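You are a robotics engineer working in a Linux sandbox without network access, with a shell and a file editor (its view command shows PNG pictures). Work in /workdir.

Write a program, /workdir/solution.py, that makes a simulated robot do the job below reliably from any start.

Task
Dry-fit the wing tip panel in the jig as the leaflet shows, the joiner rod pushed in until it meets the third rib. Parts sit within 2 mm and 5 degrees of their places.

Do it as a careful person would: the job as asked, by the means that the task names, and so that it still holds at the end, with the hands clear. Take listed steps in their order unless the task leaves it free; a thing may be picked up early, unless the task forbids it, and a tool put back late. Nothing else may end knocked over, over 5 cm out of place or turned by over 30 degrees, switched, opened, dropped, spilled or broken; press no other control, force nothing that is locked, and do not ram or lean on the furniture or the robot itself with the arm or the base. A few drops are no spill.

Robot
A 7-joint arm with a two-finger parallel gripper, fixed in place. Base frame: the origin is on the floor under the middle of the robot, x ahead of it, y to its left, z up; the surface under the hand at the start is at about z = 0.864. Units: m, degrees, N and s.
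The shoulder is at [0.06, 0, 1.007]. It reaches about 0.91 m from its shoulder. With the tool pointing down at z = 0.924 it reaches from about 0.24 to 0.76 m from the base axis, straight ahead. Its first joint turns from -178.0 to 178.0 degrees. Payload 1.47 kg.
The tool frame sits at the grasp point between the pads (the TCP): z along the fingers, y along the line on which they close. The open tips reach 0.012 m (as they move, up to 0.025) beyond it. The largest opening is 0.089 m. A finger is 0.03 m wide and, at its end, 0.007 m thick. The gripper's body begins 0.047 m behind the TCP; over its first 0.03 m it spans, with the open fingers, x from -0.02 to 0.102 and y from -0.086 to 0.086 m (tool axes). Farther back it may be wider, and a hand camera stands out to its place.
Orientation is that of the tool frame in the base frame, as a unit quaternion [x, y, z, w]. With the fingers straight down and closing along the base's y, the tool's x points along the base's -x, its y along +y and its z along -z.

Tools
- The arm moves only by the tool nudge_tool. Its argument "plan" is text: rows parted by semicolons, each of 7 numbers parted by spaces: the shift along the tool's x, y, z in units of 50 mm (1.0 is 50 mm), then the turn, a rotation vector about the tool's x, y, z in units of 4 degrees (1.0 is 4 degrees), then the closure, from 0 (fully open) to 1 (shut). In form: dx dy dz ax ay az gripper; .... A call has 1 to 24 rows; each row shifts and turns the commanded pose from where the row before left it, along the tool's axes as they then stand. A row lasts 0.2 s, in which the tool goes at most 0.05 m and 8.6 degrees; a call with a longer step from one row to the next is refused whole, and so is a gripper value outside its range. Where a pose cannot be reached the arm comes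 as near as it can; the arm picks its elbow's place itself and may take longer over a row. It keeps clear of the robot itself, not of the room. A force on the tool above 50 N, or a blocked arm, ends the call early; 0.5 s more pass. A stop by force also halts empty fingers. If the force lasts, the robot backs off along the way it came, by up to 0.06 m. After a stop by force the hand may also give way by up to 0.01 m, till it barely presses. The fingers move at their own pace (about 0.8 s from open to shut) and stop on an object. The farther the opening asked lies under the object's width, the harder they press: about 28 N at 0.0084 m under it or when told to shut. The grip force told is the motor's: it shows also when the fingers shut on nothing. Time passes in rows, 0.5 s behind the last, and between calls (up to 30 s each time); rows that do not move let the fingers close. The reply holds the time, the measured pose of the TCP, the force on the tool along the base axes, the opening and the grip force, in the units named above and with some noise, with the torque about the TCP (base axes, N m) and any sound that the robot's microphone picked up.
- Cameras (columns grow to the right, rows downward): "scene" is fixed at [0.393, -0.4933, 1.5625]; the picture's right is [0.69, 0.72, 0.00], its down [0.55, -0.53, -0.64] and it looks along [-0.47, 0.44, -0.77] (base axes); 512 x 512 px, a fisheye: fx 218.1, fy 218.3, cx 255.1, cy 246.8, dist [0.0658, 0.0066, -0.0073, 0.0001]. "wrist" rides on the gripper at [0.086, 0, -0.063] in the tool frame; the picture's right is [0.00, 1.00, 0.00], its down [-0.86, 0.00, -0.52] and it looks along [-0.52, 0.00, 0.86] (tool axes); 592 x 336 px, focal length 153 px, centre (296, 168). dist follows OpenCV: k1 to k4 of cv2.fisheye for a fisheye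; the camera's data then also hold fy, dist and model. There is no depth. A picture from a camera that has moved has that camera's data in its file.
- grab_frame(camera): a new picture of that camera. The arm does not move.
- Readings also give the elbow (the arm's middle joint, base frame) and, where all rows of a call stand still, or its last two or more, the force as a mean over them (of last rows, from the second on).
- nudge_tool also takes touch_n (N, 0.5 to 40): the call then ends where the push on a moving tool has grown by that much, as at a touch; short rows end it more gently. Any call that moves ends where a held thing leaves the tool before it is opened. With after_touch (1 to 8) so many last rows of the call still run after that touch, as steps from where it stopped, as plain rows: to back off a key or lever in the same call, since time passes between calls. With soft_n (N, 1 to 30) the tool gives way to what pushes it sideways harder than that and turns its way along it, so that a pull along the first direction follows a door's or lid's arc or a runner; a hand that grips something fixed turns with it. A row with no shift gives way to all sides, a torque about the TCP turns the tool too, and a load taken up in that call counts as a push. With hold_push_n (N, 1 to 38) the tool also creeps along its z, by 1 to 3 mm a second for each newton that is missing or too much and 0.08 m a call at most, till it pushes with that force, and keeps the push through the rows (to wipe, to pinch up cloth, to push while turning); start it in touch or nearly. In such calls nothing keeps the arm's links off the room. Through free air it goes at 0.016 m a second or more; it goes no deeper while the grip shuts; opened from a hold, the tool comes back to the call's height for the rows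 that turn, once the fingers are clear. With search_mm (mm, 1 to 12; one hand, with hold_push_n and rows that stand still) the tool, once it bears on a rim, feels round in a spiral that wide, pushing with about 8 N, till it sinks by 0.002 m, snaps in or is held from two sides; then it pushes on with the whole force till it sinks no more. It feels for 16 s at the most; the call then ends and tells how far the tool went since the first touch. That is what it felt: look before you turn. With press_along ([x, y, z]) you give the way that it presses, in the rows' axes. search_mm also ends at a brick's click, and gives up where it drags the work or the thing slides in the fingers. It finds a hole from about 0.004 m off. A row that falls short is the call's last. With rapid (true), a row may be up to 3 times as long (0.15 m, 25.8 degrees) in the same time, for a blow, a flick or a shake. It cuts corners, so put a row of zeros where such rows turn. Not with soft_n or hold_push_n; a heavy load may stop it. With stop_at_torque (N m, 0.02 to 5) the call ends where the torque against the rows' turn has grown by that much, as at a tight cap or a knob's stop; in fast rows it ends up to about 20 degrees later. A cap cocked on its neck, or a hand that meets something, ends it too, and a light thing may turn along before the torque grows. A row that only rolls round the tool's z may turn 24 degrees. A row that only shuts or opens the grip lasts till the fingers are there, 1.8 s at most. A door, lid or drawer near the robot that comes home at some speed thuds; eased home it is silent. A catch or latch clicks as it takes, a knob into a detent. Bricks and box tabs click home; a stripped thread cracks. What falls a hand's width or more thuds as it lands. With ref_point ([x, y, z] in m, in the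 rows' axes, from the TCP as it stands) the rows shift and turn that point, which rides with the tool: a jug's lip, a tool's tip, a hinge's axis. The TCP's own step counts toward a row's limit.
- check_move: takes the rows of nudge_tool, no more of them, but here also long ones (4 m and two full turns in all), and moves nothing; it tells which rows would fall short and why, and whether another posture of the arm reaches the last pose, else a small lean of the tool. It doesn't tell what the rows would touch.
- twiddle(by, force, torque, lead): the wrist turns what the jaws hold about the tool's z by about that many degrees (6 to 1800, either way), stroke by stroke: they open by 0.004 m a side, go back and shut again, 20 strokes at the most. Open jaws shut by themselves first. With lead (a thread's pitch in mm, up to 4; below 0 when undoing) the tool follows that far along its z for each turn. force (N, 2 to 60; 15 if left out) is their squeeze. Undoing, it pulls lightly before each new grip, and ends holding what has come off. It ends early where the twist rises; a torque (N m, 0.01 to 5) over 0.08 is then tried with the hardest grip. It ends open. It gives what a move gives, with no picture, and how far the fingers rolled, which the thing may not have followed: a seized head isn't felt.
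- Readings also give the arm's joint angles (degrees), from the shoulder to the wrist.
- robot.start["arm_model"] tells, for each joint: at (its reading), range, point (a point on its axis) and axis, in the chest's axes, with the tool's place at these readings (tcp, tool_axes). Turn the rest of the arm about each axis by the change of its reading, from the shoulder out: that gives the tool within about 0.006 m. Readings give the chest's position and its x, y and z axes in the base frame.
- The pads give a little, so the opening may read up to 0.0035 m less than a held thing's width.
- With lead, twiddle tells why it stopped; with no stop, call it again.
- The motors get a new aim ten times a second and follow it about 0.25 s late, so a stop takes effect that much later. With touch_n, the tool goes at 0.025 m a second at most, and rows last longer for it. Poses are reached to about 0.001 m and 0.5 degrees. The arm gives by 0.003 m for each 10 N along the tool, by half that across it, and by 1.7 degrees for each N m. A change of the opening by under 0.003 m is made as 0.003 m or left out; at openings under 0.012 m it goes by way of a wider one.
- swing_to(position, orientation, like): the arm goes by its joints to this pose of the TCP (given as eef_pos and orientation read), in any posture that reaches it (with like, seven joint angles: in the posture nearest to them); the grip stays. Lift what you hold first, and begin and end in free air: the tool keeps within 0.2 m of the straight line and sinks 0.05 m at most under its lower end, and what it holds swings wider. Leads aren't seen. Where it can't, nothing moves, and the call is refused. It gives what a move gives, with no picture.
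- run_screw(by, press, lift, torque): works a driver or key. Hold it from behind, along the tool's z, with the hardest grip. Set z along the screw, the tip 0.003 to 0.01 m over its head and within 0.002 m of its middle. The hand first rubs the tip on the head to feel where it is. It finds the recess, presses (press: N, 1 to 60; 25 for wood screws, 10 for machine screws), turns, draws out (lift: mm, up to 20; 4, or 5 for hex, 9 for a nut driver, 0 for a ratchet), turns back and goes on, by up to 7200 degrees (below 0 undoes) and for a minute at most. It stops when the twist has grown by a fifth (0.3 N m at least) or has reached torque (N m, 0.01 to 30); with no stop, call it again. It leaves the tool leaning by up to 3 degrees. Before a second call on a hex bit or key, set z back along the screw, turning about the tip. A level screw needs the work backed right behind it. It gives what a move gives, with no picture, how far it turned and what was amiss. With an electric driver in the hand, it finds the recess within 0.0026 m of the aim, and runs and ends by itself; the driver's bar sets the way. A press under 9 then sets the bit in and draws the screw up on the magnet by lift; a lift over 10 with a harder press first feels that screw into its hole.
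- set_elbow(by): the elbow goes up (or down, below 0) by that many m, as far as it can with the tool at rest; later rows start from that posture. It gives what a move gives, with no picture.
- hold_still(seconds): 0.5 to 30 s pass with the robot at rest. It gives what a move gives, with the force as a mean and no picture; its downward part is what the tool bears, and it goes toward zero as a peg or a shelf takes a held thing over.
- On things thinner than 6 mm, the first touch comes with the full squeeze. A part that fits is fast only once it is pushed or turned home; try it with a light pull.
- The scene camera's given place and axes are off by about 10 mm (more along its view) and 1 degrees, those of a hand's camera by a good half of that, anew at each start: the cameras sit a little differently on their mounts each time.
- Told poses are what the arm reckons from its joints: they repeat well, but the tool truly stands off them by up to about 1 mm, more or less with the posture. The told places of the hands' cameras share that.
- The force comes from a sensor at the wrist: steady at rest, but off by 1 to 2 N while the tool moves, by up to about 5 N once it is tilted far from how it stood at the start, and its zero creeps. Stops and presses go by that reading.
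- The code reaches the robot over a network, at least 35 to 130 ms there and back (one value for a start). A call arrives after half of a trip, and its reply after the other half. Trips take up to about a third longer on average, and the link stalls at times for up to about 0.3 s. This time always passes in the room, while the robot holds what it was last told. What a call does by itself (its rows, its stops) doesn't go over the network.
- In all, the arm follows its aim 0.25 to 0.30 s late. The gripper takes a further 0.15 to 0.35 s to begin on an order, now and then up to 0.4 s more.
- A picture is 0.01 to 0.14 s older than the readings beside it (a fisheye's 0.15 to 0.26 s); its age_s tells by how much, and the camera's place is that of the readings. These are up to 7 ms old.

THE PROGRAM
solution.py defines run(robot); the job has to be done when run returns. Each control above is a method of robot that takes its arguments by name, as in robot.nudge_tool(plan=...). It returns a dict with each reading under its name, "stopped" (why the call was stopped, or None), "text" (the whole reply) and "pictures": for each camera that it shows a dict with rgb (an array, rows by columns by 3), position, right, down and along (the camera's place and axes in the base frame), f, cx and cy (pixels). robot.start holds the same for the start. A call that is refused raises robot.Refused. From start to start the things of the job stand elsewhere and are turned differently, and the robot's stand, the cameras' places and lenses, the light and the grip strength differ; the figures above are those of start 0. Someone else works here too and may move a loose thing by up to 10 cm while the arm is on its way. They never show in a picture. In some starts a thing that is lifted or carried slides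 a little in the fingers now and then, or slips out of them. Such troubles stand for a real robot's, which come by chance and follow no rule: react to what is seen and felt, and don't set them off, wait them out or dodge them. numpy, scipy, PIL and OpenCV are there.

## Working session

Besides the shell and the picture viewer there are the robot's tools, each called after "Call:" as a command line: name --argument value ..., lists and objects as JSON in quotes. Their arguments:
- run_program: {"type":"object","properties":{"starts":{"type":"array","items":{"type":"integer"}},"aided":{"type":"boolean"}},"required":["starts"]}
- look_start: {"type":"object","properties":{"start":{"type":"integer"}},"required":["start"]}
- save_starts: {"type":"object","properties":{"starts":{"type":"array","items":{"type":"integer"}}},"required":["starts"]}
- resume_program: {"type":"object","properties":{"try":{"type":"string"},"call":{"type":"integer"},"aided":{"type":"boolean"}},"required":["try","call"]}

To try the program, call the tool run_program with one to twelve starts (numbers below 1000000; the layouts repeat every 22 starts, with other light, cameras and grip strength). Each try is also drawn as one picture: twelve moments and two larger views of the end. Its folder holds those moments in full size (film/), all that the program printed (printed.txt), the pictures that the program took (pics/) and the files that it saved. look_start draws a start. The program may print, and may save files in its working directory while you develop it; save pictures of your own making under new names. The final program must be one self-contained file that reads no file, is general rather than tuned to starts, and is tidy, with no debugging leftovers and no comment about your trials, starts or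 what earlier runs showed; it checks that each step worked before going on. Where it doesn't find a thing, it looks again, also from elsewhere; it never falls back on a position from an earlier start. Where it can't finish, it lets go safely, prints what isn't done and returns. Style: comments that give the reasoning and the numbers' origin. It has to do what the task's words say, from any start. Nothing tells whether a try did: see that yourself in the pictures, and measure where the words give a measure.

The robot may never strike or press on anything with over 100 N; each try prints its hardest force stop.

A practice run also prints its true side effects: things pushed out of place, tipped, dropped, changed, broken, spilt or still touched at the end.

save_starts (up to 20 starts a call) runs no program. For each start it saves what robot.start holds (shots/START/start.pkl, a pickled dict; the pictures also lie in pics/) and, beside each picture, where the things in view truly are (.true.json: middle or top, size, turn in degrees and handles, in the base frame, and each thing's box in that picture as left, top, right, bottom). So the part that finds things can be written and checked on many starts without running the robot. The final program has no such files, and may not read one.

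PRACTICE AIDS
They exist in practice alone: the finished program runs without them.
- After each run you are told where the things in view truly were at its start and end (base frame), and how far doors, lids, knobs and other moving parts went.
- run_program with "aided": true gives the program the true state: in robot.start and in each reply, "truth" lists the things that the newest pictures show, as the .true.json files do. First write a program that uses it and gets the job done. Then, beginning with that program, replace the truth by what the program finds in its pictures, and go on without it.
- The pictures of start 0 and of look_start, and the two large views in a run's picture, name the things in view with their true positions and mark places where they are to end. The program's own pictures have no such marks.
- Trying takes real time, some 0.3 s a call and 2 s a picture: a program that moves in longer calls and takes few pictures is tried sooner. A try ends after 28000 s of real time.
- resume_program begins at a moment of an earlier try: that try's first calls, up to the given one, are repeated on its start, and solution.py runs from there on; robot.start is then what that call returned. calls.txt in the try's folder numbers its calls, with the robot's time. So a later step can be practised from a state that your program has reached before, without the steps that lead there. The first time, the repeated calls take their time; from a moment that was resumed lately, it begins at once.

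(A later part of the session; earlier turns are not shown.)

```bash
cd /workdir; cat src/30_vision.py
```

```text
# ---------------------------------------------------------------- seeing

# The hand's frame stands upright between the fingertips, with x toward the camera.
# Nearly shut, the tips reach 25 mm beyond the tool frame, which points down.
TOOL = frame(z=25, roll=180)


def tip_height(opening):
    """How far the fingertips stand over the hand's origin; the fingers swing on an arc."""
    return np.interp(opening, [0, 8, 13, 27, 36, 60, 89], [0.8, -0.1, -0.3, -0.1, 0.5, 4.5, 12.8])


def hand_shape(opening):
    """Fingers, links and palm, with a margin: what the hand hides from its own camera."""
    inner, tip = opening / 2 - 1, tip_height(opening) - 1.5
    side = [(inner, tip), (inner + 10, tip), (inner + 11, tip + 15), (inner + 17, tip + 20),
            (inner + 22, tip + 40), (95, 66), (95, 90), (inner, 90)]
    return [Prism([(sign * y, z) for y, z in side], 0, -17, 17) for sign in (1, -1)] + [box(-25, 25, -95, 95, 66, 120)]


def ramp(values, low, high):
    return np.clip((values - low) / (high - low), 0, 1)


def sample(image, pixels, method=cv2.INTER_LINEAR):
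    pixels = np.clip(pixels, -10, 2000).astype(np.float32)
    return cv2.remap(image, pixels[..., 0], pixels[..., 1], method, borderMode=cv2.BORDER_REPLICATE)


class Camera:
    """The wrist camera's lens, and its place on the hand as told at first and as measured later."""

    def __init__(self, picture, hand):
        self.told = self.mount = inv(hand) @ self.told_pose(picture)
        self.focal = picture["f"]
        self.centre = np.array([picture["cx"], picture["cy"]]) - 0.5     # pixel middles count from 0

    @staticmethod
    def told_pose(picture):
        pose = np.eye(4)
        axes = np.column_stack([picture["right"], picture["down"], picture["along"]])
        pose[:3, :3] = Rotation.from_matrix(axes).as_matrix()
        pose[:3, 3] = 1000 * np.array(picture["position"])
        return pose


class View:
    """One wrist picture and the pose of the hand that took it."""

    def __init__(self, camera, picture, hand, opening):
        self.camera, self.hand = camera, hand.copy()
        # The camera's axes are told with one more decimal than the tool's quaternion.
        self.hand[:3, :3] = (Camera.told_pose(picture) @ inv(camera.told))[:3, :3]
        self.image = picture["rgb"].astype(np.float32) / 255
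        # The lens blurs the light itself, so only in linear values do edges keep their place.
        self.light = self.image ** 2.2
        self.gripper = Body(hand_shape(opening), self.hand)
        self.known = np.zeros(self.image.shape[:2], np.float32)

    @property
    def eye(self):
        return self.hand @ self.camera.mount

    def pixels(self, points):
        local = carry(inv(self.eye), points)
        return local[..., :2] / np.maximum(local[..., 2:], 1e-3) * self.camera.focal + self.camera.centre

    def shows(self, points, bodies=()):
        """Which points lie inside the picture, with neither the hand nor these bodies in the way."""
        pixels = self.pixels(points)
        shown = np.all((pixels > 4) & (pixels < np.array(self.image.shape[1::-1]) - 5), axis=1)
        for body in (self.gripper, *bodies):
            left = np.flatnonzero(shown)
            back = inv(body.pose)
            starts = carry(back, points[left])
            ways = carry(back, self.eye[:3, 3]) - starts
            ways /= norm(ways, axis=1, keepdims=True)
            for prism in body.shape:
                shown[left[prism.blocks(starts + 0.3 * ways, ways)]] = False
        return shown

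    def outline(self, pose, parts, others=(), spacing=2.5):
        """Points on the edges that should show of the parts (bodies within the frame at pose),
        in that frame, and the edges' normals in the picture."""
        edges = []
        for part in parts:
            own = np.vstack([prism.edges for prism in part.shape]) @ part.pose[:3, :3].T
            own[:, :2] += part.pose[:3, 3]
            edges.append(own)
        edges = np.vstack(edges)
        ends = self.pixels(carry(pose, edges[:, :2]))
        counts = np.clip(norm(ends[:, 1] - ends[:, 0], axis=1) / spacing, 0.6, 150).round().astype(int)
        edges = np.repeat(edges, counts, axis=0)
        share = np.concatenate([(np.arange(count) + 0.5) / count for count in counts])
        along = edges[:, 1] - edges[:, 0]
        points = edges[:, 0] + share[:, None] * along
        facing = np.einsum("nij,nj->ni", edges[:, 2:], carry(inv(pose), self.eye[:3, 3]) - points) > 0
        sharp = np.sum(edges[:, 2] * edges[:, 3], axis=1) < 0.6
        keep = np.flatnonzero((facing[:, 0] != facing[:, 1]) | (facing[:, 0] & sharp))
        keep = keep[self.shows(carry(pose, points[keep]), [*placed(pose, parts), *others])]
        points, along = points[keep], along[keep]
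        run = self.pixels(carry(pose, points + 0.01 * along)) - self.pixels(carry(pose, points))
        return points, run[:, ::-1] * [-1, 1] / (norm(run, axis=1, keepdims=True) + 1e-12)

    def nearest_edges(self, pixels, normals, reach):
        """How far along each normal the nearest good edge lies (px), and a weight for it."""
        steps = np.arange(-reach - 1, reach + 1.01, 0.25)
        line = pixels[:, None] + steps[:, None] * normals[:, None]
        aside = (normals[:, ::-1] * [-1, 1])[:, None]
        profile = sum(sample(self.light, line + shift * aside, cv2.INTER_CUBIC) for shift in (-0.8, 0, 0.8)) / 3
        # Contrast counts relative to the brightness, since the arm's shadow is deep.
        bright = np.abs(profile).mean(axis=(1, 2))[:, None] + 1e-3
        contrast = norm(profile[:, 4:] - profile[:, :-4], axis=2) / (bright + 0.2 * np.sqrt(bright))
        before, peak, after, steps = contrast[:, :-2], contrast[:, 1:-1], contrast[:, 2:], steps[3:-3]
        merit = peak * ((peak >= before) & (peak > after)) * np.exp(-(steps / reach) ** 2)
        best = np.arange(len(pixels)), merit.argmax(axis=1)
        bend = np.minimum(before[best] - 2 * peak[best] + after[best], -1e-9)
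        offsets = steps[best[1]] + np.clip(0.125 * (before[best] - after[best]) / bend, -0.25, 0.25)
        return offsets, ramp(peak[best], 0.1, 0.4) * (merit[best] > 0)

    @cached_property
    def gradients(self):
        smooth = cv2.GaussianBlur(self.image, (0, 0), 0.6)
        scale = cv2.blur(self.image.mean(axis=2), (5, 5))[..., None] + 0.2
        return [cv2.Sobel(smooth, -1, *way, scale=1 / 8) / scale for way in ((1, 0), (0, 1))]

    def edge_strength(self, pixels, normals):
        """0 to 1: how clearly an edge with that normal runs through each pixel. What is overlooked counts as faint."""
        dx, dy = (sample(gradient, pixels) for gradient in self.gradients)
        nx, ny = normals.astype(np.float32).T[..., None]
        clear = np.maximum(norm(dx * nx + dy * ny, axis=-1) - norm(dy * nx - dx * ny, axis=-1), 0)
        return np.where(sample(self.known, pixels) > 0.5, 0.1, clear / (clear + 0.12))

    def overlook(self, bodies):
        """Takes the hand and the edges of these bodies out of edge_strength, so that only what is new counts."""
        rows, columns = np.indices(self.known.shape)
        rays = np.c_[(np.c_[columns.ravel(), rows.ravel()] - self.camera.centre) / self.camera.focal, np.ones(rows.size)]
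        self.known = 1 - self.shows(carry(self.eye, 300 * rays)).reshape(rows.shape).astype(np.float32)
        for pixel in self.pixels(self.outline(np.eye(4), bodies, spacing=1)[0]):
            cv2.circle(self.known, (16 * pixel).astype(int).tolist(), 16, 1, -1, shift=4)


def slopes(function, count):
    """The function's value at zero and its derivatives there, on a last axis."""
    value = function(np.zeros(count))
    return value, np.stack([(function(step) - value) / 0.01 for step in 0.01 * np.eye(count)], axis=-1)


def robust_step(residuals, jacobian, weights, scale, sigma, prior):
    """One weighted least squares step that outliers hardly pull on. The unknowns stand at
    prior and are held to zero with the spreads in sigma."""
    hold = 1 / np.maximum(sigma, 1e-4) ** 2
    step = np.zeros(len(hold))
    for _ in range(6):
        # An edge point is good to about 0.4 px, as neighbours share their errors.
        trust = weights / (1 + ((residuals - jacobian @ step) / scale) ** 2) / 0.4 ** 2
        matrix = jacobian.T @ (trust[:, None] * jacobian) + np.diag(hold)
        step = np.linalg.solve(matrix, jacobian.T @ (trust * residuals) - hold * prior)
    return step


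Fit = namedtuple("Fit", "pose support")


def fit(views, pose, parts, sigma, others=(), reaches=(2, 1.5, 1.25)):
    """Moves a group of parts till their edges lie on those in the views. Sigma tells how far the
    pose may be off in its own axes; support is the share of the edges that were found."""
    guess, support = pose, 0.0
    for reach in reaches:
        found = []
        for view in views:
            points, normals = view.outline(pose, parts, others)
            if len(points):
                pixels, jacobian = slopes(lambda six: view.pixels(carry(pose @ twist(six), points)), 6)
                found.append((*view.nearest_edges(pixels, normals, reach), np.einsum("ni,nij->nj", normals, jacobian)))
        if sum(len(entry[0]) for entry in found) < 8:
            return Fit(guess, 0.0)
        offsets, weights, jacobian = map(np.concatenate, zip(*found))
        step = robust_step(offsets, jacobian, weights, reach / 3, sigma, untwist(inv(guess) @ pose))
        pose = pose @ twist(step)
        support = np.mean((np.abs(offsets - jacobian @ step) < 0.7) & (weights > 0.2))
    return Fit(pose, support)


def comb(views, pose, parts, spans, steps, others=(), most=350, pieces=1):
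    """Tries every pose on a grid round the given one, spans to either side in its own six axes, with at most
    so many edge points a view. Gives the pose whose edges lie best on the pictures', and how well they do.
    Over several pieces of the outline that is a geometric mean, which one strong edge cannot carry."""
    axes = [np.arange(-np.ceil(span / step), np.ceil(span / step) + 1) * step
            for span, step in zip(spans, np.broadcast_to(steps, 6))]
    grid = np.stack(np.meshgrid(*axes), axis=-1).reshape(-1, 6)
    scores = np.zeros(len(grid))
    for view in views:
        points, normals = view.outline(pose, parts, others)
        if len(points) < 8:
            continue
        every = len(points) // most + 1
        points, normals = points[::every], normals[::every]
        for some in np.array_split(np.arange(len(grid)), len(grid) // 1500 + 1):
            turned = points @ Rotation.from_rotvec(grid[some, 3:], degrees=True).as_matrix().transpose(0, 2, 1)
            strength = view.edge_strength(view.pixels(carry(pose, turned + grid[some, None, :3])), normals)
            logs = [np.log(piece.mean(axis=1) + 0.02) for piece in np.array_split(strength, pieces, axis=1)]
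            scores[some] += np.exp(np.mean(logs, axis=0)) / len(views)
    return (pose @ twist(grid[scores.argmax()]) if scores.any() else pose), scores.max()


def seek(views, near, shape, known):
    """Finds a long thing that lies anyhow within 100 mm and 60 degrees of the level frame near, and up to 36 mm over it.
    The first view tells along which lines it may lie, the others how high and how steeply. Gives poses and scores."""
    core, (length, width, height) = core_of(shape), size_of(shape)
    step = np.degrees(3 / length)                        # the turn that moves its ends by 1.5 mm
    # What is higher than wide may have fallen over: a thin thing may lean on something, a stout one lie on its back.
    rolls, tilt = ((0, 90, -90, 45, -45), 24) if height > 3 * width else ((0, 90, -90, 180) if height > width else (0,), 0)
    lines, found = [], []
    for roll, aside, yaw in product(rolls, (-70, 0, 70), range(-52, 53, 15)):
        lying = [Body(shape, frame(roll=roll) @ inv(core))]
        start = near @ frame(0, aside, 18 + (width if roll % 180 else height) / 2, yaw)
        lines.append((*comb(views[:1], start, lying, (36, 35, 0, 0, 0, 7.5), (12, 1.5, 1, 1, 1, step), most=64, pieces=8), lying))
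    for pose, _, lying in sorted(lines, key=lambda line: -line[1])[:10]:
        for spans, steps, most in (((0, 7.5, 18, 0, 12 * step, 3 * step), (1, 1.5, 2, 1, 1.5 * step, step), 48),
                                   ((70, 1, 0, 0, 0, 0), 1, 200),
                                   ((2, 2, 1, tilt, step, step), (1, 1, 1, 8, step, step), 120)):
            pose, _ = comb(views, pose, lying, spans, steps, most=most, pieces=8)
        pose = fit(views, pose, lying, (2, 1, 1, tilt / 4, 0.5, 0.5), known, reaches=(2, 2, 1.5, 1.25)).pose
        found.append((pose @ lying[0].pose, comb(views, pose, lying, np.zeros(6), 1, pieces=8)[1]))
    DEBUG[:] = found  #D
    return found


class Map:
    """What a view shows of a level plane, as if seen from straight above."""
    CELL = 2.5

    def __init__(self, view, middle, radius):
        self.middle = np.array(middle, float)
        ticks = np.arange(-int(radius / self.CELL), int(radius / self.CELL) + 1) * self.CELL
        self.points = self.middle + np.stack(np.meshgrid(ticks, ticks, [0.0]), axis=-1)[:, :, 0]
        self.shown = view.shows(self.points.reshape(-1, 3)).reshape(len(ticks), -1)
        self.rgb = sample(cv2.GaussianBlur(view.image, (0, 0), 0.5), view.pixels(self.points))

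    def within(self, pose, size):
        """Which cells lie in a rectangle of that size round the pose."""
        return np.all(np.abs(carry(inv(pose), self.points)[..., :2]) < np.divide(size, 2), axis=-1)

    def patches(self, likeness, length, width, count=3):
        """The best places for a rectangle that is alike inside and unlike round its rim, as
        (contrast, pose), with the pose's x along the length."""
        likeness = (likeness * self.shown).astype(np.float32)
        size, hub = likeness.shape, (len(likeness) // 2,) * 2
        inner = np.array([int(length / self.CELL) | 1, int(width / self.CELL) | 1])
        outer = inner + 10
        best, heading = np.full(size, -1.0), np.zeros(size)
        for yaw in range(0, 180, 3):
            turn = cv2.getRotationMatrix2D(hub, yaw, 1)
            turned = cv2.warpAffine(likeness, turn, size)
            inside, around = (cv2.boxFilter(turned, -1, cells.tolist(), normalize=False, borderType=cv2.BORDER_CONSTANT)
                              for cells in (inner, outer))
            contrast = inside / inner.prod() - (around - inside) / (outer.prod() - inner.prod())
            contrast = cv2.warpAffine(contrast, turn, size, flags=cv2.INTER_LINEAR | cv2.WARP_INVERSE_MAP)
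            heading[contrast > best] = yaw
            best = np.maximum(best, contrast)
        found = []
        for _ in range(count):
            cell = np.unravel_index(best.argmax(), size)
            found.append((best[cell], frame(*self.points[cell], heading[cell])))
            best[norm(self.points - self.points[cell], axis=2) < 0.6 * length] = -1
        return found


def blueness(rgb):
    """Blue over red: about 0.35 for the bench, 0.6 for balsa, 1 for paper and 1.3 for the stands."""
    return rgb[..., 2] / (rgb[..., 0] + 0.01)


def paper_white(rgb):
    return ramp(blueness(rgb), 0.72, 0.85) * ramp(rgb.min(axis=-1), 0.3, 0.5)


def stand_blue(rgb):
    """Grey-blue, with the gaps filled where ribs or sticks lie on it."""
    blue = cv2.blur(ramp(blueness(rgb), 1.0, 1.15) * ramp(rgb[..., 2], 0.12, 0.2), (2, 2))
    return cv2.morphologyEx(blue, cv2.MORPH_CLOSE, cv2.getStructuringElement(cv2.MORPH_ELLIPSE, (13, 13)))


def balsa_pale(rgb):
    return ramp(blueness(rgb), 0.42, 0.6) * ramp(-blueness(rgb), -0.9, -0.78) * ramp(rgb[..., 0], 0.2, 0.5)


def calibrate(camera, views, seen, height):
    """Measures the camera's mount from views of the jig with the hand turned different
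    ways. Seen holds the jig's pose as each view has it, height is the plan's as the fingertips
    felt it. Gives the jig's pose."""
    marks = []
    for view, pose in zip(views, seen):
        points, normals = view.outline(pose, alone(JIG))
        pixels = view.pixels(carry(pose, points))
        offsets, weights = view.nearest_edges(pixels, normals, 1.25)
        marks.append((points, normals, pixels + offsets[:, None] * normals, weights))
    mount, jig = camera.mount, level(seen[-1], height)

    def places(unknowns):
        camera.mount = mount @ twist(unknowns[:6])
        result = []
        for view, (points, normals, found, _), slip in zip(views, marks, unknowns[12:].reshape(-1, 6)):
            pose = view.hand @ twist(slip) @ inv(view.hand) @ jig @ twist(unknowns[6:12])
            result.append(np.sum((view.pixels(carry(pose, points)) - found) * normals, axis=1))
        return np.concatenate(result)

    # The mount is off by some 6 mm and 0.6 degrees, and the arm by about 0.4 mm in each posture.
    sigma = np.r_[[8] * 3, [1] * 3, 20, 20, 0.15, 0.2, 0.2, 5, np.tile([0.4] * 3 + [0.12] * 3, len(views))]
    weights, unknowns = np.concatenate([mark[3] for mark in marks]), np.zeros(len(sigma))
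    for scale in (30, 3, 0.5, 0.4):
        misses, jacobian = slopes(lambda change: places(unknowns + change), len(sigma))
        unknowns = unknowns + robust_step(-misses, jacobian, weights, scale, sigma, unknowns)
    if np.median(np.abs(places(unknowns))) > 0.5:
        raise Trouble("the views of the jig do not agree")
    return jig @ twist(unknowns[6:12])
```

```bash
cd /workdir; cat src/40_arm.py src/50_job.py
```

```text
# ---------------------------------------------------------------- moving

SHOULDER = np.array([60.0, 0.0])
FULL_OPENING = 88.8


def bearing(pose):
    """The direction from the shoulder to a pose."""
    x, y = pose[:2, 3] - SHOULDER
    return np.degrees(np.arctan2(y, x))


def wrist_turn(pose):
    """The hand's heading against the arm's; the last joint follows it, and ends at 175 degrees."""
    return wrap(angles(pose)[0] - bearing(pose))


def unwound(hand):
    """The same grip, turned the way round that leaves the wrist most room."""
    return min((hand, hand @ frame(yaw=180)), key=lambda hand: abs(wrist_turn(hand)))


def spare_reach(pose):
    """What is left of the arm's length. By the arm model, the wrist lies 272 mm behind the fingertips
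    and 76 mm nearer the shoulder, and upper arm and forearm make 649 mm."""
    up = pose[:3, 2]
    out = pose[:3, 3] + 272 * up - [*SHOULDER, 1007]
    across = out - (out @ up) * up
    return 649 - norm(out - 76 * across / norm(across))


def leaning(pose, swivel=None, least=0):
    """The pose, tilted back as far as it takes to reach it: about the y axis of the swivel frame,
    or else about the fingertips and straight toward the robot."""
    swivel = frame(*pose[:3, 3], bearing(pose)) if swivel is None else swivel
    for lean in range(least, 36):
        tilted = swivel @ frame(pitch=-lean) @ inv(swivel) @ pose
        if spare_reach(tilted) > 12:
            break
    return tilted


def above(pose, height):
    return frame(z=height) @ pose


class Arm:
    """Moves the hand frame. Rows count from the commanded pose, so that is kept as the aim."""

    def __init__(self, robot):
        self.robot = robot
        self.closure = 0.0
        self.hold(None)
        self.note(robot.start)
        self.aim = self.pose
        self.camera = Camera(robot.start["pictures"]["wrist"], self.pose)

    def note(self, reply):
        tool = np.eye(4)
        tool[:3, :3] = Rotation.from_quat(reply["orientation"]).as_matrix()
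        tool[:3, 3] = 1000 * np.array(reply["eef_pos"])
        self.pose = tool @ inv(TOOL)
        self.opening = 1000 * reply["grip_width"]
        self.force = np.array(reply["contact_force"], float)
        self.torque = np.array(reply["torque"], float)
        self.reply = reply

    def fits(self, width):
        """Whether the fingers have shut on that width. The pads give by up to 0.6 mm, and the ribs differ by as much."""
        return self.closure == 1 and abs(self.opening - width) < 1.5

    def hold(self, part, held=None):
        """From now on the fingers are watched. Held is the part's pose in the hand."""
        self.part, self.held, self.width = part, held, self.opening if part else None

    def check_hold(self):
        if self.part and not self.fits(self.width):
            # A part that has only turned between the pads stops them again; empty fingers run shut.
            part, held = self.part, self.held
            self.hold(None)
            self.grip(0)
            if self.fits(0):
                raise Dropped(part, self.pose @ held)
            self.hold(part, held)

    def look(self):
        picture = self.robot.grab_frame(camera="wrist")["pictures"]["wrist"]
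        return View(self.camera, picture, self.pose, self.opening)

    def way_to(self, goal, stride):
        """Poses along the straight line. The wrist turns the way round that avoids its stop, and the
        lean is carried over apart from that turn, so that it keeps pointing at the robot."""
        start, end = (np.r_[pose[:3, 3], untwist(pose @ inv(level(pose)))[3:], angles(pose)[0]] for pose in (self.aim, goal))
        end[6] = start[6] + wrap(bearing(goal) - bearing(self.aim)) + wrist_turn(goal) - wrist_turn(self.aim)
        count = int(max(norm(end[:3] - start[:3]) / stride, norm(end[3:] - start[3:]) / 8)) + 1
        return [twist(step[:6]) @ frame(yaw=step[6]) for step in np.linspace(start, end, count + 1)[1:]]

    def plan(self, poses):
        rows = []
        for before, after in zip([self.aim, *poses], poses):
            row = untwist(inv(before @ TOOL) @ after @ TOOL) / [50, 50, 50, 4, 4, 4]
            rows.append(" ".join(f"{value:.5f}" for value in (*row, self.closure)))
        return "; ".join(rows)

    def follow(self, poses, **options):
        """Runs through the poses, one row each. Tells why the robot stopped early, if it did."""
        for first in range(0, len(poses), 24):
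            some = poses[first:first + 24]
            self.note(self.robot.nudge_tool(plan=self.plan(some), **options))
            if self.reply["stopped"]:
                # After a stop the commanded pose lies on the rows' line, as far along as the hand got.
                line = (between(*row, share) for row in zip([self.aim, *some], some) for share in np.linspace(-0.5, 1, 25))
                self.aim = min(line, key=lambda pose: norm(untwist(inv(pose) @ self.pose)))
                break
            self.aim = some[-1]
        self.check_hold()
        return self.reply["stopped"]

    def go(self, goal, stride=40):
        """A move through free air. What it misses by tells how far the aim had drifted."""
        for _ in range(2):
            stopped = self.follow(self.way_to(goal, stride))
            miss = untwist(inv(goal) @ self.pose)
            if not stopped and norm(miss[:3]) < 2.5 and norm(miss[3:]) < 1.5:
                return
            if stopped and "force" in stopped:
                break
            self.square_up()
        raise Trouble(f"the arm did not get through ({stopped or 'out of reach'})")

    def swing(self, goal, like=None):
        """A move by the joints, as a rule into the posture with the elbow up and the wrist unwound."""
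        tool = goal @ TOOL
        like = like or [bearing(goal), 10, 0, 90, 0, 80, -wrist_turn(goal)]
        self.note(self.robot.swing_to(position=(tool[:3, 3] / 1000).tolist(), like=[float(angle) for angle in like],
                                      orientation=Rotation.from_matrix(tool[:3, :3]).as_quat().tolist()))
        self.aim = self.pose if self.reply["stopped"] else goal
        self.check_hold()

    def square_up(self):
        """Each touch leaves some doubt about the commanded pose. A swing on the spot sets it anew, where one is allowed."""
        with suppress(self.robot.Refused):
            self.swing(self.pose, self.reply["joint angles"])

    def lift_elbow(self):
        """The elbow drifts aside from move to move, which changes the arm's small errors and at last jams it.
        Where the upper arm has turned right over, only a swing well clear of the bench brings it back."""
        drift = abs(self.reply["joint angles"][2])
        if 20 < drift < 90:
            self.note(self.robot.set_elbow(by=0.2))
            print('   elbow', drift, self.reply["joint angles"][2], norm(untwist(inv(self.aim) @ self.pose)))  #D
        elif drift >= 90 and not self.part:
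            aim = self.aim
            self.rise(aim[2, 3] + 100)
            with suppress(self.robot.Refused):
                self.swing(self.aim)
            self.go(aim)
            print('   elbow flipped', drift, self.reply["joint angles"][2])  #D

    def rise(self, z, stride=40):
        if self.aim[2, 3] < z - 0.5:
            self.go(leaning(above(self.aim, z - self.aim[2, 3])), stride)

    def travel(self, goal, clear):
        """Up to a clear height, across and down; the way up is saved if the hand is over the goal already."""
        if norm((goal - self.aim)[:2, 3]) > 12 or norm(untwist(inv(goal) @ self.aim)[3:]) > 5:
            self.rise(clear)
        self.go(leaning(above(goal, max(min(clear, self.aim[2, 3]) - goal[2, 3], 0))))
        self.lift_elbow()
        if self.aim[2, 3] > goal[2, 3] + 0.5 and self.feel(goal, 6, 20):
            raise Trouble("the hand met something on its way down")

    def feel(self, goal, force, stride=5):
        """Moves till the push has grown by that force; tells whether it met something."""
        return bool(self.follow(self.way_to(goal, stride), touch_n=force))

    def touch(self, goal, force, stride=3):
        """As feel, for a measurement: noise may stop the hand in the air, but hardly twice in one place."""
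        for _ in range(8):
            before = self.pose
            if not self.feel(goal, force, stride):
                return False
            if norm((self.pose - before)[:3, 3]) < 1:
                return True
        return False

    def set_opening(self, opening):
        self.closure = float(np.clip(1 - opening / FULL_OPENING, 0, 1))

    def grip(self, opening):
        """Works the fingers with the arm at rest."""
        self.set_opening(opening)
        self.follow([self.aim] * 3)


# ---------------------------------------------------------------- the job

class Job:
    def __init__(self, robot):
        self.arm = Arm(robot)
        self.first_view = View(self.arm.camera, robot.start["pictures"]["wrist"], self.arm.pose, self.arm.opening)
        self.jig = None
        self.bench = BENCH_Z
        self.white = None                # the plan's colour in this camera
        self.stands = {}                 # the stands' poses as last seen, by name
        self.waiting = list(PARTS)       # parts that are still on their stands
        self.fitted = []                 # bodies in the jig's frame

    def jig_candidates(self):
        """White patches of the plan's size, from where the arm starts and then from all round."""
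        arm, view = self.arm, self.first_view
        for turn in (0, 0, 50, -100, 150, -200):
            if view is None:
                arm.swing(frame(*SHOULDER, BENCH_Z + 300, bearing(self.first_view.hand) + turn) @ frame(400))
                view = arm.look()
            plane = Map(view, [*SHOULDER, BENCH_Z + BOARD], 900)
            for contrast, pose in plane.patches(paper_white(plane.rgb), 330, 190, count=2):
                if contrast > 0.35 and norm(pose[:2, 3] - SHOULDER) < 750:
                    yield pose
            view = None

    def find_jig(self):
        arm = self.arm
        for rough in self.jig_candidates():
            arm.swing(frame(*rough[:2, 3], rough[2, 3] + 200, bearing(rough)) @ frame(-50))
            view = arm.look()
            plane = Map(view, rough[:3, 3], 330)
            rough = plane.patches(paper_white(plane.rgb), 330, 190)[0][1]
            # The blocks on the plan tell the root end from the tip.
            seen = max((self.spot_jig(view, rough @ frame(yaw=yaw), 3) for yaw in (0, 180)), key=lambda f: f.support)
            if seen.support > 0.55:
                return view, seen.pose
        raise Trouble("the jig is nowhere to be seen")

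    def spot_jig(self, view, rough, turn):
        """Till it is measured, the camera may stand up to 15 mm off its told place, so the search is wide."""
        pose, _ = comb([view], rough, alone(JIG), (24, 24, 15, 0, 0, turn), (2, 2, 3, 1, 1, 1.5))
        return fit([view], pose, alone(JIG), (5, 5, 5, 1, 1, 1), reaches=(3, 2, 1.5, 1.25))

    def survey(self):
        """Finds the jig, feels its height and measures the camera on it."""
        arm = self.arm
        view, rough = self.find_jig()
        views, seen = [view], [rough]
        rough = level(rough, BENCH_Z + BOARD)
        arm.set_opening(0)
        # Turning the hand shows where the camera stands, and moving it along the jig which way it faces.
        for x, y, z, yaw in ((0, -10, 70, 0), (-90, -20, 70, 90), (0, -10, 70, 180), (110, -20, 70, 90), (50, 0, 25, 90)):
            arm.go(leaning(rough @ frame(x, y, z, yaw)))
            view = arm.look()
            found = self.spot_jig(view, seen[-1], 1)
            print('   jig', six(inv(seen[-1]) @ found.pose), found.support)  #D
            if found.support > 0.5:
                views.append(view)
                seen.append(found.pose)
        if len(views) < 5:
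            raise Trouble("the jig was lost from sight")
        if not arm.touch(rough @ frame(50, 0, -12, 90), 1.5):
            raise Trouble("the fingertips did not meet the plan")
        height = arm.pose[2, 3] + tip_height(arm.opening)
        self.jig = level(calibrate(arm.camera, views, seen, height))
        print('   survey', six(self.jig), untwist(inv(arm.camera.told) @ arm.camera.mount))  #D
        self.bench = height - BOARD
        self.white = np.median(Map(views[0], self.jig[:3, 3], 60).rgb, axis=(0, 1))
        arm.rise(height + 60)
        arm.square_up()

    # ------------------------------------------------------------ finding the parts

    def load(self, stand):
        """A stand with the parts that are still on it."""
        bodies = [Body(part.shape, part.stored) for part in self.waiting if part.stand is stand]
        return bodies + (alone(stand.shape) if stand.shape else [])

    def spot(self, view, stand):
        """The two fits by which a view seems most to show that stand, the better first."""
        plane = Map(view, [*view.eye[:2, 3], self.bench + stand.height], 350)
        likeness = (stand_blue if stand.shape else balsa_pale)(plane.rgb / self.white)
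        known = [(self.jig, (330, 190))] + [(self.stands[other.name], other.extent) for other in STANDS
                                            if other is not stand and other.name in self.stands]
        for pose, extent in known:
            likeness[plane.within(pose, extent)] = 0
        found = []
        for contrast, patch in plane.patches(likeness, *stand.patch):
            for yaw in stand.yaws if contrast > 0.12 else ():
                rough = level(patch, self.bench) @ frame(yaw=yaw)
                pose, _ = comb([view], rough, self.load(stand), (36, 30, 0, 0, 0, 12), 2)
                seen = fit([view], pose, self.load(stand), (4, 4, 0.3, 0.1, 0.1, 3), reaches=(3, 2, 1.5, 1.25))
                # The block's outline is plain enough to fit the sticks too, so it has to be pale all over as well.
                colours = likeness[plane.within(seen.pose @ frame(yaw=yaw), stand.patch) & plane.shown]
                if stand.shape or colours.sum() > 0.5 * len(colours):
                    found.append(seen)
        print('   spotted', stand.name, np.round(sorted(seen.support for seen in found), 2))  #D
        return sorted(found, key=lambda seen: -seen.support)[:2]

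    def sightings(self, stand):
        """Where a stand may be: where it was seen last, then what shows clearly from places round the jig,
        and at last what showed only faintly. A true sighting has 0.7 or more of its edges, a false one seldom 0.65."""
        arm, faint = self.arm, []
        spots = [self.jig @ frame(x, y) for x, y in
                 ((0, -190), (270, -90), (-270, -130), (-330, -20), (250, 40), (-150, -220), (150, -220), (-430, -130))]
        if stand.name in self.stands:
            yield self.stands[stand.name]
            spots.insert(0, self.stands.pop(stand.name))
        for spot in spots:
            arm.set_opening(FULL_OPENING)
            arm.travel(leaning(frame(*spot[:2, 3], self.bench + 170, bearing(spot)) @ frame(-50)), self.bench + CLEAR)
            for seen in self.spot(arm.look(), stand):
                if seen.support > 0.68:
                    yield seen.pose
                elif seen.support > 0.5:
                    faint.append(seen)
        yield from [seen.pose for seen in sorted(faint, key=lambda seen: -seen.support)[:5]]

    def grip_on(self, part, pose):
        """The hand's pose on a part. The rod is taken by its nearer end. The tip block may lie any way
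        round and far off; it is then taken low, with the camera outward, to be set down again nearer."""
        if part is JOINER_ROD:
            pose = max((pose, pose @ frame(yaw=180)), key=lambda pose: spare_reach(pose @ part.grip))
            # If it has slid along in its rest, the fingers still have to stay behind the fork.
            slid = (inv(pose) @ self.stands.get(JOINER.name, pose))[0, 3]
            return leaning(pose @ frame(np.clip(slid, -11, 0)) @ part.grip)
        grip = pose @ part.grip
        if part is BLOCK and (spare_reach(grip) < 12 or abs(wrist_turn(grip)) > 150):
            grip = unwound(pose @ frame(0, -10, 14, 90))
        return leaning(grip)

    def which_way(self, rough):
        """Seen along its length the block looks much the same from either end, so it is looked at from the side."""
        arm = self.arm
        arm.set_opening(0)
        arm.travel(leaning(unwound(above(rough, CLEAR))), self.bench + CLEAR)
        view, block = arm.look(), alone(TIP_BLOCK)
        ways = (comb([view], rough @ turn, block, (9, 12, 0, 0, 0, 4), 1.5)[0] for turn in (frame(), frame(0, -7, 0, 180)))
        return max((fit([view], way, block, (3, 3, 1, 0.2, 0.2, 2)) for way in ways), key=lambda seen: seen.support)

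    def visit(self, part):
        """Brings the hand over a part's place on its stand. Gives the view from there and the stand's pose in it."""
        arm, load = self.arm, self.load(part.stand)
        for rough in self.sightings(part.stand):
            known = rough is self.stands.get(part.stand.name)
            if part is BLOCK:
                seen = self.which_way(rough)
                print('   flips', seen.support)  #D
                if seen.support < 0.55:
                    continue
                rough = level(seen.pose, rough[2, 3])
            arm.set_opening(part.width + part.play)
            arm.travel(leaning(above(self.grip_on(part, rough @ part.stored), 45)), self.bench + CLEAR)
            view = arm.look()
            # The search spans more than the 28 mm from slot to slot, by which the holder is easily mistaken.
            pose, _ = comb([view], rough, load, (36, 8, 0, 0, 0, 3), 1)
            stand = fit([view], pose, load, (3, 3, 1, 0.2, 0.2, 1))
            print(part.name, 'stand', six(inv(rough) @ stand.pose), stand.support)  #D
            # An emptied stand has few clear edges, so fewer will do if they lie where they were before.
            if stand.support > (0.42 if known and norm(untwist(inv(rough) @ stand.pose)) < 4 else 0.6):
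                self.stands[part.stand.name] = level(stand.pose, rough[2, 3])
                return view, stand.pose
        raise Trouble(f"the {part.stand.name} is nowhere to be seen")

    def in_place(self, views, part, stand):
        """A part as it lies in its place on a stand. It has little play there, except along its length."""
        core = core_of(part.shape)
        body = [Body(part.shape, inv(core))]
        others = placed(stand, [body for body in self.load(part.stand) if body.pose is not part.stored])
        pose, _ = comb(views, stand @ part.stored @ core, body, (10, 1, 0, 0, 0, 0), 0.5, others)
        seen = fit(views, pose, body, (1, 1, 0.3, 0.2, 0.3, 0.5), others)
        print('   part', six(inv(stand @ part.stored @ core) @ seen.pose), seen.support)  #D
        return Fit(level(seen.pose @ inv(core)), seen.support)

    def sort_ribs(self):
        """The ribs in the order of their stations: the two bored ones, which are dark, come first."""
        view, holder = self.visit(HELD_RIBS[1])
        # Green over red on a rib's back is 0.7 for the dark plywood and 0.8 for balsa, in light or shade.
        back = np.linspace([0, 30, 19], [0, 60, 10.2], 20)
        colours = [np.median(sample(view.image, view.pixels(carry(holder @ rib.stored, back))[None])[0], axis=0) / self.white
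                   for rib in HELD_RIBS]
        order = np.argsort([green / red for red, green, _ in colours])
        return [HELD_RIBS[slot] for slot in (*sorted(order[:2]), *sorted(order[2:]))]

    # ------------------------------------------------------------ taking and letting go

    def close_on(self, grip, opening, beyond=0):
        """Comes down to a grip with the fingers that far apart, and shuts them unless something is in the way."""
        arm = self.arm
        arm.set_opening(opening)
        arm.travel(leaning(above(grip, 28)), self.bench + CLEAR)
        if not arm.feel(above(grip, -beyond), 3) or arm.pose[2, 3] < grip[2, 3] + 2 + beyond:
            arm.grip(0)
        print('   grip', arm.opening, arm.force, six(inv(grip) @ arm.pose))  #D

    def lift(self, part, held):
        arm = self.arm
        arm.hold(part, held)
        arm.go(leaning(above(arm.aim, 25)), 8)
        arm.rise(self.bench + CLEAR)

    def take(self, part, pose):
        """Takes a part that lies at that pose and lifts it clear. Tells whether the fingers got it."""
        arm = self.arm
        grip = self.grip_on(part, pose)
        if part is JOINER_ROD and (inv(pose) @ grip)[0, 3] > 0:
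            pose = pose @ frame(yaw=180)
        self.close_on(grip, part.width + part.play)
        if not arm.fits(part.width):
            self.release(part.width + part.play)
            return False
        # The jaws centre the part and square it; its place along and between them stays as it lay.
        hold = inv(pose) @ arm.pose
        square = frame(yaw=90 * round(angles(hold)[0] / 90))
        hold = inv(square) @ hold
        self.waiting = [other for other in self.waiting if other is not part]
        self.lift(part, inv(square @ frame(hold[0, 3], 0, hold[2, 3], pitch=angles(hold)[1])))
        return True

    def pick(self, part):
        """Fetches a part from its stand. If it is not seen there, or the fingers miss it, it is searched for."""
        for attempt in range(4):
            try:
                view, stand = self.visit(part)
            except Trouble:
                if part is BLOCK:
                    raise
                # The stand may not have been recognised because the part is gone from it.
                self.waiting = [other for other in self.waiting if other is not part]
                view, stand = self.visit(part)
            seen = self.in_place([view], part, stand)
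            if self.take(part, seen.pose if seen.support > 0.28 and attempt % 2 == 0 else self.recover(part, seen.pose)):
                return
        raise Trouble(f"the fingers did not get hold of the {part.name}")

    def release(self, opening):
        self.arm.hold(None)
        self.arm.grip(opening)
        self.withdraw()

    def withdraw(self):
        arm = self.arm
        arm.follow(arm.way_to(above(arm.aim, 25), 10))
        arm.square_up()
        arm.rise(self.bench + CLEAR)
```

```bash
cd /workdir; cat src/55_recover.py
```

```text
    # ------------------------------------------------------------ bringing back what has strayed

    def surroundings(self):
        """All that is known to stand on the bench."""
        bodies = placed(self.jig, alone(JIG + BUILDING_BOARD) + self.fitted)
        for stand in STANDS:
            if stand.name in self.stands:
                bodies += placed(self.stands[stand.name], self.load(stand))
        return bodies

    def look_over(self, line):
        """Three views that step across a line toward the jig. They keep away from the shelves beyond the tip end
        of the bench, and from the leaflet's ledge."""
        arm, views = self.arm, []
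        arm.set_opening(0)
        for aside in np.copysign([0, 40, 80], (inv(line) @ self.jig)[1, 3]):
            spot = self.jig @ frame(*np.clip(carry(inv(self.jig) @ line, [0, aside, 0])[:2], (-480, -280), (390, 60)))
            arm.travel(leaning(frame(*spot[:2, 3], self.bench + 85, bearing(spot)) @ frame(-40)), self.bench + CLEAR)
            views.append(arm.look())
        return views

    def covered(self, points):
        """Which of these points would meet something on their way straight down from above."""
        met = np.zeros(len(points), bool)
        for body in self.surroundings():
            for prism in body.shape:
                met |= prism.blocks(carry(inv(body.pose), points), np.tile(body.pose[2, :3], (len(points), 1)))
        return met

    def could_rest(self, part, pose):
        """Whether a part could lie like that: not sunk in the bench or in another thing, and with its middle between
        the places where it bears on something. The pictures tell its place to about 3 mm."""
        points, aside = carry(pose, points_on(part.shape)), level(pose @ core_of(part.shape))[:3, 1]
        borne = points[:, 2] < self.bench + 4
        for step in (-3, 0, 3):
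            borne |= self.covered(points + step * aside - [0, 0, 4])
        if not borne.any() or points[:, 2].min() < self.bench - 3.5 or self.covered(points + [0, 0, 3]).mean() > 0.15:
            return False
        footing = cv2.convexHull(points[borne, :2].astype(np.float32))
        return cv2.pointPolygonTest(footing, points[:, :2].mean(axis=0).tolist(), True) > -1.5

    def back_in_place(self, views, part):
        """The part as it is seen in its place. What has dropped on its stand may have shifted that, too.
        The trailing edge lies loose on top, and so tells nothing about the stand."""
        stand, load = part.stand, [body for body in self.load(part.stand) if body.shape is not TRAILING_EDGE]
        rough, _ = comb(views, self.stands[stand.name], load, (8, 8, 0, 0, 0, 4), 1, most=120)
        seen = fit(views, rough, load, (2, 2, 0.5, 0.1, 0.1, 1))
        print('   stand', six(inv(self.stands[stand.name]) @ seen.pose), seen.support)  #D
        if seen.support < 0.55:
            return seen
        self.stands[stand.name] = level(seen.pose, self.bench)
        return self.in_place(views, part, seen.pose)

    def search(self, part, pose):
        """Finds a part that was last at that pose. A find counts for less if it is far from there, or if nothing
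        known would hold it up. A clear one scores 0.33 or more; a fainter one is taken when all looks are spent."""
        core = core_of(part.shape)
        last = level(pose @ core)
        lines = [last @ frame(*move) for move in ((0, 0), (0, 0, 0, 180), (0, 90), (0, -90), (0, 0, 0, 90), (0, 0, 0, -90))]
        lines.insert(1, self.stands[part.stand.name] @ part.stored @ core)
        best, score = None, 0.22
        while lines:
            line = lines.pop(0)
            views = self.look_over(line)
            if part.stand.shape and (seen := self.back_in_place(views, part)).support > 0.6:
                return seen.pose
            known, before = self.surroundings(), score
            for view in views:
                view.overlook(known)
            over_jig = np.all(np.abs((inv(self.jig) @ line)[:2, 3]) < (165, 80))
            for first in range(3):
                for found, clear in seek(views[first:] + views[:first], level(line, self.bench + BOARD * over_jig), part.shape, known):
                    clear *= 1 - 0.25 * ramp(norm((found @ core - last)[:2, 3]), 30, 120)
                    clear *= 1 if self.could_rest(part, found) else 0.6
                    if clear > score:
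                        best, score = found, clear
                print('   seek', six(inv(self.jig) @ (pose if best is None else best) @ core), score)  #D
                if score > 0.45:
                    break
            if best is not None and norm(untwist(inv(line) @ level(best @ core))[[1, 5]]) < 30:
                if score > 0.33:
                    return best
            elif score > before:
                lines.insert(0, level(best @ core))              # a second look, from right over it
        if best is None:
            raise Trouble(f"the {part.name} is nowhere to be seen")
        return best

    def hindrance(self, hand, opening):
        """How much stands in the fingers' way as they come down to that pose and shut. What they would merely
        come to rest on in the last 2.5 mm does not count. The camera's housing has to keep off the leaflet's ledge."""
        profile = [(y, 0) for y in np.arange(8.4, -opening / 2, -2.8)] + [(11.2, 7), (14, 7), (16.8, 20), (19.6, 30)]
        fingers = [(x, side * (opening / 2 + y), z + 2.5) for x in np.linspace(-16.5, 16.5, 12) for side in (1, -1) for y, z in profile]
        overhang = carry(inv(self.jig) @ hand, [(102, -25, 80), (102, 25, 80)])[:, 1].max() - LEDGE
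        return self.covered(carry(hand, fingers)).sum() + 10 * max(overhang, 0)

    def roomiest_grip(self, part, pose, line):
        """The hand's pose and opening across a part that lies along that line, where the fingers find most room.
        A rib's round nose would slip out of them and its tail's tip would turn, so they keep off the ends."""
        points, grips = carry(inv(line) @ pose, points_on(part.shape)), []
        reach = np.copysign(size_of(part.shape)[0] / 2 - 17, (inv(line) @ pose @ core_of(part.shape))[0, 0])
        for play, depth, x in product((12, 8), (14, 7), sorted(reach * np.linspace(-0.5, 1, 19), key=abs)):
            section = points[np.abs(points[:, 0] - x) < 16]
            low, high = section.min(axis=0), section.max(axis=0)
            z = max(low[2] - 0.7, high[2] - depth, self.bench + 0.7 - line[2, 3])
            grips.append((leaning(unwound(line @ frame(x, (low[1] + high[1]) / 2, z))), high[1] - low[1] + play))
        return min(grips, key=lambda grip: self.hindrance(*grip))

    def pin_down(self, part, line):
        """Sets the shut fingertips on the middle of a part that lies on its side. Tells how much higher it is than it seemed."""
        arm = self.arm
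        top = size_of(part.shape)[1] / 2 - tip_height(0)
        hands = (leaning(unwound(line @ frame(0, y, top, yaw))) for yaw in (0, 90) for y in (0, 4, -4, 8, -8))
        hand = min(hands, key=lambda hand: self.hindrance(hand, 0))
        arm.set_opening(0)
        arm.travel(leaning(above(hand, 15)), self.bench + CLEAR)
        arm.touch(above(hand, -8), 1.5)
        print('   pinned', six(inv(hand) @ arm.pose), arm.force)  #D
        return arm.pose[2, 3] - hand[2, 3]

    def drag_clear(self, part, pose, line):
        """Draws the pinned part to where the fingers find room beside it, if they do not as it lies. Gives the shift.
        The part follows the fingertips for about two thirds of their way."""
        arm = self.arm

        def crowding(move):
            shift, stroke = (line @ frame(*share * move) @ inv(line) for share in (1, 1.4))
            return (self.hindrance(*self.roomiest_grip(part, shift @ pose, shift @ line)) + self.hindrance(stroke @ arm.pose, 0)
                    + self.covered(carry(above(shift @ pose, 2.5), points_on(part.shape))).sum())

        moves = np.array(list(product((0, 15, -15, 30, -30), (0, 6, -6, 12, -12))))
        move = min(sorted(moves, key=norm), key=crowding)
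        if move.any():
            arm.follow(arm.way_to(line @ frame(*1.4 * move) @ inv(line) @ arm.aim, 3), hold_push_n=3)
            print('   drag', move, crowding(move), six(inv(line) @ arm.pose), arm.force, arm.reply['stopped'])  #D
        self.withdraw()
        return move

    def set_down(self, goal, held, moves=()):
        """Brings the frame that the hand holds down to the goal and lets go."""
        arm = self.arm
        arm.travel(above(goal, 20) @ inv(held), self.bench + CLEAR)
        self.seat(goal, held, moves, 3, beyond=5)
        self.release(arm.opening + 9)

    def set_aside(self):
        """Brings the hand clear; what it holds is first set down right where it is."""
        arm = self.arm
        if arm.part:
            arm.hold(None)
            arm.feel(above(arm.aim, self.bench - arm.aim[2, 3]), 2)
        self.release(arm.opening + 9)

    def stow(self):
        """Sets the held part down in its place on its stand, and gives that place. The tip block's is from then on
        the floor of the emptied rib holder, which is free and within easy reach."""
        arm, part = self.arm, self.arm.part
        if part is BLOCK:
            rests = (self.stands[RIBS.name] @ frame(0, -6, 7.7, yaw) for yaw in (90, -90))
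            self.stands[BARE.name] = max(rests, key=lambda pose: (inv(self.jig) @ pose @ inv(arm.held))[0, 0])
        goal = self.stands[part.stand.name] @ part.stored
        if part.shape in (SPAR, TOP_SPAR, DOWEL, ROD):           # these are the same either way round
            goal = min((goal, goal @ frame(yaw=180)), key=lambda goal: abs(wrist_turn(goal @ inv(arm.held))))
        core = core_of(part.shape)
        self.set_down(goal @ core, arm.held @ core, [1.5 * ACROSS, ROUND, 2.5 * ACROSS])
        self.waiting.append(part)
        return goal

    def prop_rib(self):
        """Leans a rib that is held by its edges on the board's front edge, and pushes its foot toward the board,
        which raises it. Gives a frame on that edge, with y pointing over the board, and the rib's pose."""
        arm, core, slope = self.arm, core_of(RIB), 35
        # The fingertips' plane runs through the edge. The lower finger, 7.5 mm thick, all but touches the bench as
        # it opens, so that the foot cannot skid away.
        opening = arm.opening + 6
        down = (BOARD - 0.5) / np.sin(np.radians(slope)) - 7.5 - opening / 2
        crown_up = frame(yaw=0 if arm.held[1, 2] > 0 else 180)
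        lying = crown_up @ arm.held @ core
        letting_go = frame(roll=slope) @ frame(-lying[0, 3], -down) @ crown_up
        # The fingers push with their narrow side, which is flat all the way up, and pass over the stick rest's floor.
        pushing = frame(0, -42, 4 - BOARD, 90)

        def crowding(edge):
            return (self.hindrance(edge @ letting_go, opening) + self.hindrance(edge @ pushing, 0)
                    + self.hindrance(edge @ frame(0, -2, 0.7), 14)
                    + self.covered(carry(above(edge @ letting_go @ arm.held, 2), points_on(RIB))).sum())

        edge = min((self.jig @ frame(x, FRONT_EDGE) for x in sorted(range(-90, 91, 5), key=abs)), key=crowding)
        arm.travel(above(edge @ letting_go, 15), self.bench + CLEAR)
        arm.feel(edge @ letting_go, 2, 3)
        print('   prop', six(inv(self.jig) @ edge), crowding(edge), bool(arm.reply['stopped']), six(inv(edge @ letting_go) @ arm.pose), arm.force)  #D
        self.release(opening)

        arm.set_opening(0)
        arm.travel(leaning(unwound(edge @ pushing)), self.bench + CLEAR)
        # The fingers rise with the foot, lest it jam, and leave the rib leaning by 15 degrees.
        for y, z in ((11, 0), (9.8, 3)):
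            arm.follow(arm.way_to(edge @ frame(0, y, z) @ inv(edge) @ arm.aim, 1.5))
        print('   pushed', bool(arm.reply['stopped']), six(inv(edge) @ arm.pose), arm.force)  #D
        arm.follow([edge @ frame(0, -3) @ inv(edge) @ arm.aim])
        self.withdraw()
        return edge, edge @ frame(0, -2, 13.5 - BOARD, 180 * round(angles(lying)[0] / 180)) @ inv(core)

    def prop_spar(self):
        """Lays the spar, which is held by its edges, on the clamps, clear of the root post. Between two of them one finger
        pushes it back till its foot tips onto the plan, and the other then pushes the foot in. Gives as prop_rib does."""
        arm, held = self.arm, self.arm.held @ core_of(SPAR)
        edge = self.jig @ frame(35, SPAR_Y + 11, 8.8, 180)
        self.set_down(edge @ frame(0, 3, 1.5), frame(*held[:3, 3], 0 if held[1, 2] > 0 else 180))
        arm.set_opening(30)
        arm.travel(leaning(unwound(edge @ frame(0, 3, -8))), self.bench + CLEAR)
        arm.grip(21)
        start = arm.aim
        for y in (-6.5, 2, -1):
            arm.feel(edge @ frame(0, y) @ inv(edge) @ start, 12, 2)
            print('   pushed', bool(arm.reply['stopped']), six(inv(edge) @ arm.pose), arm.force)  #D
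        return edge, edge @ frame(0, -2, -8.8)

    def take_by_faces(self, part):
        """Changes from a grip on the edges of a rib or the spar to one on its faces. Tells where the part was left."""
        edge, pose = self.prop_rib() if part.shape is RIB else self.prop_spar()
        grips = ((leaning(unwound(edge @ frame(x, -2, 0.7 if part.shape is RIB else -4))), opening)
                 for opening in (22, 16) for x in (0, 8, -8, 16, -16, 24, -24))
        grip, opening = min(grips, key=lambda grip: self.hindrance(*grip))
        self.close_on(grip, opening)
        if self.arm.fits(part.width):
            self.lift(part, inv(self.arm.pose) @ pose)
        else:
            self.release(opening)
        return pose

    def tip_over(self, hinge, turn):
        """Sets the held tip block down in the rib holder, on the edge that lies at hinge in the hand, and turned
        so far that it falls on its next face when the fingers are drawn back."""
        arm, goal = self.arm, self.stands[RIBS.name] @ frame(0, 8, 7.7, 180)
        # Leaning so far the wrist may be stretched straight, and then falls short by a few mm that do not matter here.
        with suppress(Trouble):
            arm.go(above(goal, 12) @ frame(roll=-turn) @ inv(hinge))
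        arm.feel(above(goal, -6) @ frame(roll=-turn) @ inv(hinge), 2, 3)
        print('   hinge', six(inv(goal) @ arm.pose @ hinge))  #D
        arm.hold(None)
        arm.grip(arm.opening + 9)
        arm.follow(arm.way_to(arm.aim @ frame(z=30), 3))
        self.withdraw()

    def stand_up(self, line, side):
        """Stands the tip block up from its side. The hand takes it leaning 18 degrees one way and ends leaning 40
        the other, which is past the 47 degrees at which the block tips onto its underside."""
        arm, (_, thickness, height) = self.arm, size_of(TIP_BLOCK)
        # One fingertip meets the crown low down, and the other pad the far upper edge, 30 mm from it.
        grip = unwound(line @ frame(-20 * side, -height / 2, 6.5 - thickness / 2, roll=18) @ frame(0, 15))
        self.close_on(grip, 40)
        if 25 < arm.opening < 33:
            arm.hold(BLOCK, inv(grip) @ line @ inv(core_of(TIP_BLOCK)))
            arm.go(above(arm.aim, 12), 8)
            self.tip_over(inv(grip) @ line @ frame(0, height / 2, -thickness / 2), 58)
        else:
            self.release(40)

    def bring_back(self, part, pose):
        """The next move that brings a strayed part nearer to its place. Tells about where it lies then."""
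        arm, core = self.arm, core_of(part.shape)
        yaw, pitch, roll = angles(pose @ core)
        upright = frame(*(pose @ core)[:3, 3], yaw, pitch)
        # The line runs along the part, in the sense that has a fallen part's top on its right.
        side = 1 if roll > 0 else -1
        line, flat = upright @ frame(yaw=90 - 90 * side), 70 < abs(roll) < 135
        if part is BLOCK:
            # A fallen tip block is first laid on the floor of the emptied rib holder, and turned up there.
            bed = self.stands[RIBS.name] @ frame(0, -6, 7.7 + part.width / 2, 180)
            print('   off the bed', six(inv(bed) @ line), roll)  #D
            if flat and np.all(np.abs(untwist(inv(bed) @ line)[[0, 1, 2, 5]]) < (30, 8, 4, 10)):
                self.stand_up(level(line), side)
                return pose
        line = level(line)
        if flat:
            # The pictures tell its height and roll too roughly for a grip on 3 mm of edge.
            higher = self.pin_down(part, line)
            pose, line = above(frame(*line[:3, 3], yaw, pitch, 90 * side) @ inv(core), higher), above(line, higher)
            move = self.drag_clear(part, pose, line) if abs(higher) < 6 else np.zeros(2)
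            if move.any() or abs(higher) >= 6:
                return line @ frame(*move) @ inv(line) @ pose
        grip, opening = self.roomiest_grip(part, pose, line)
        print('   grab', six(inv(line) @ grip), opening, self.hindrance(grip, opening))  #D
        self.close_on(grip, opening, 0 if flat else 2.5)
        if arm.closure < 1 or arm.opening < (6 if flat else 1.5):
            self.release(opening)
            return pose
        # The jaws centre the part, and so make its place between them as it was seen.
        grip = above(grip, arm.pose[2, 3] - grip[2, 3])
        if part is BLOCK:
            self.lift(part, inv(grip) @ pose)
            if abs(roll) < 135:
                self.set_down(bed, inv(grip) @ line)
            else:
                # From its back it tips onto its side at 31 degrees.
                arm.travel(above(bed, 25) @ inv(line) @ grip, self.bench + CLEAR)
                self.tip_over(inv(grip) @ line @ frame(0, *size_of(TIP_BLOCK)[1:] / (2, -2)), 40)
            return bed @ inv(line) @ pose
        if part.shape in (RIB, SPAR) and not arm.fits(part.width):
            self.lift(part, inv(grip) @ pose)
            pose = self.take_by_faces(part)
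        else:
            self.lift(part, inv(grip) @ upright @ inv(core))
        return self.stow() if arm.part else pose

    def recover(self, part, pose):
        """Brings a part that has dropped or been moved back onto its stand. Gives its pose there."""
        core, length = core_of(part.shape), size_of(part.shape)[0]
        for _ in range(8):
            self.waiting = [other for other in self.waiting if other is not part]
            pose = self.search(part, pose)
            if part is BLOCK:
                self.stands[BARE.name] = level(pose)
            ends = carry(inv(self.stands[part.stand.name] @ part.stored @ core) @ pose @ core, np.outer((1, -1), (length / 2, 0, 0)))
            if pose[2, 2] > 0.97 and np.all(np.abs(ends) < (length / 2 + 11, 2.5, 2.5)):
                self.waiting.append(part)
                return level(pose)
            try:
                pose = self.bring_back(part, pose)
            except Dropped as drop:
                print('DROPPED again', drop)  #D
                pose = drop.pose
            except Trouble:
                print('TROUBLE', traceback.format_exc())  #D
                pose = self.arm.pose @ self.arm.held if self.arm.part else pose
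                self.set_aside()
        raise Trouble(f"the {part.name} could not be brought back")
```

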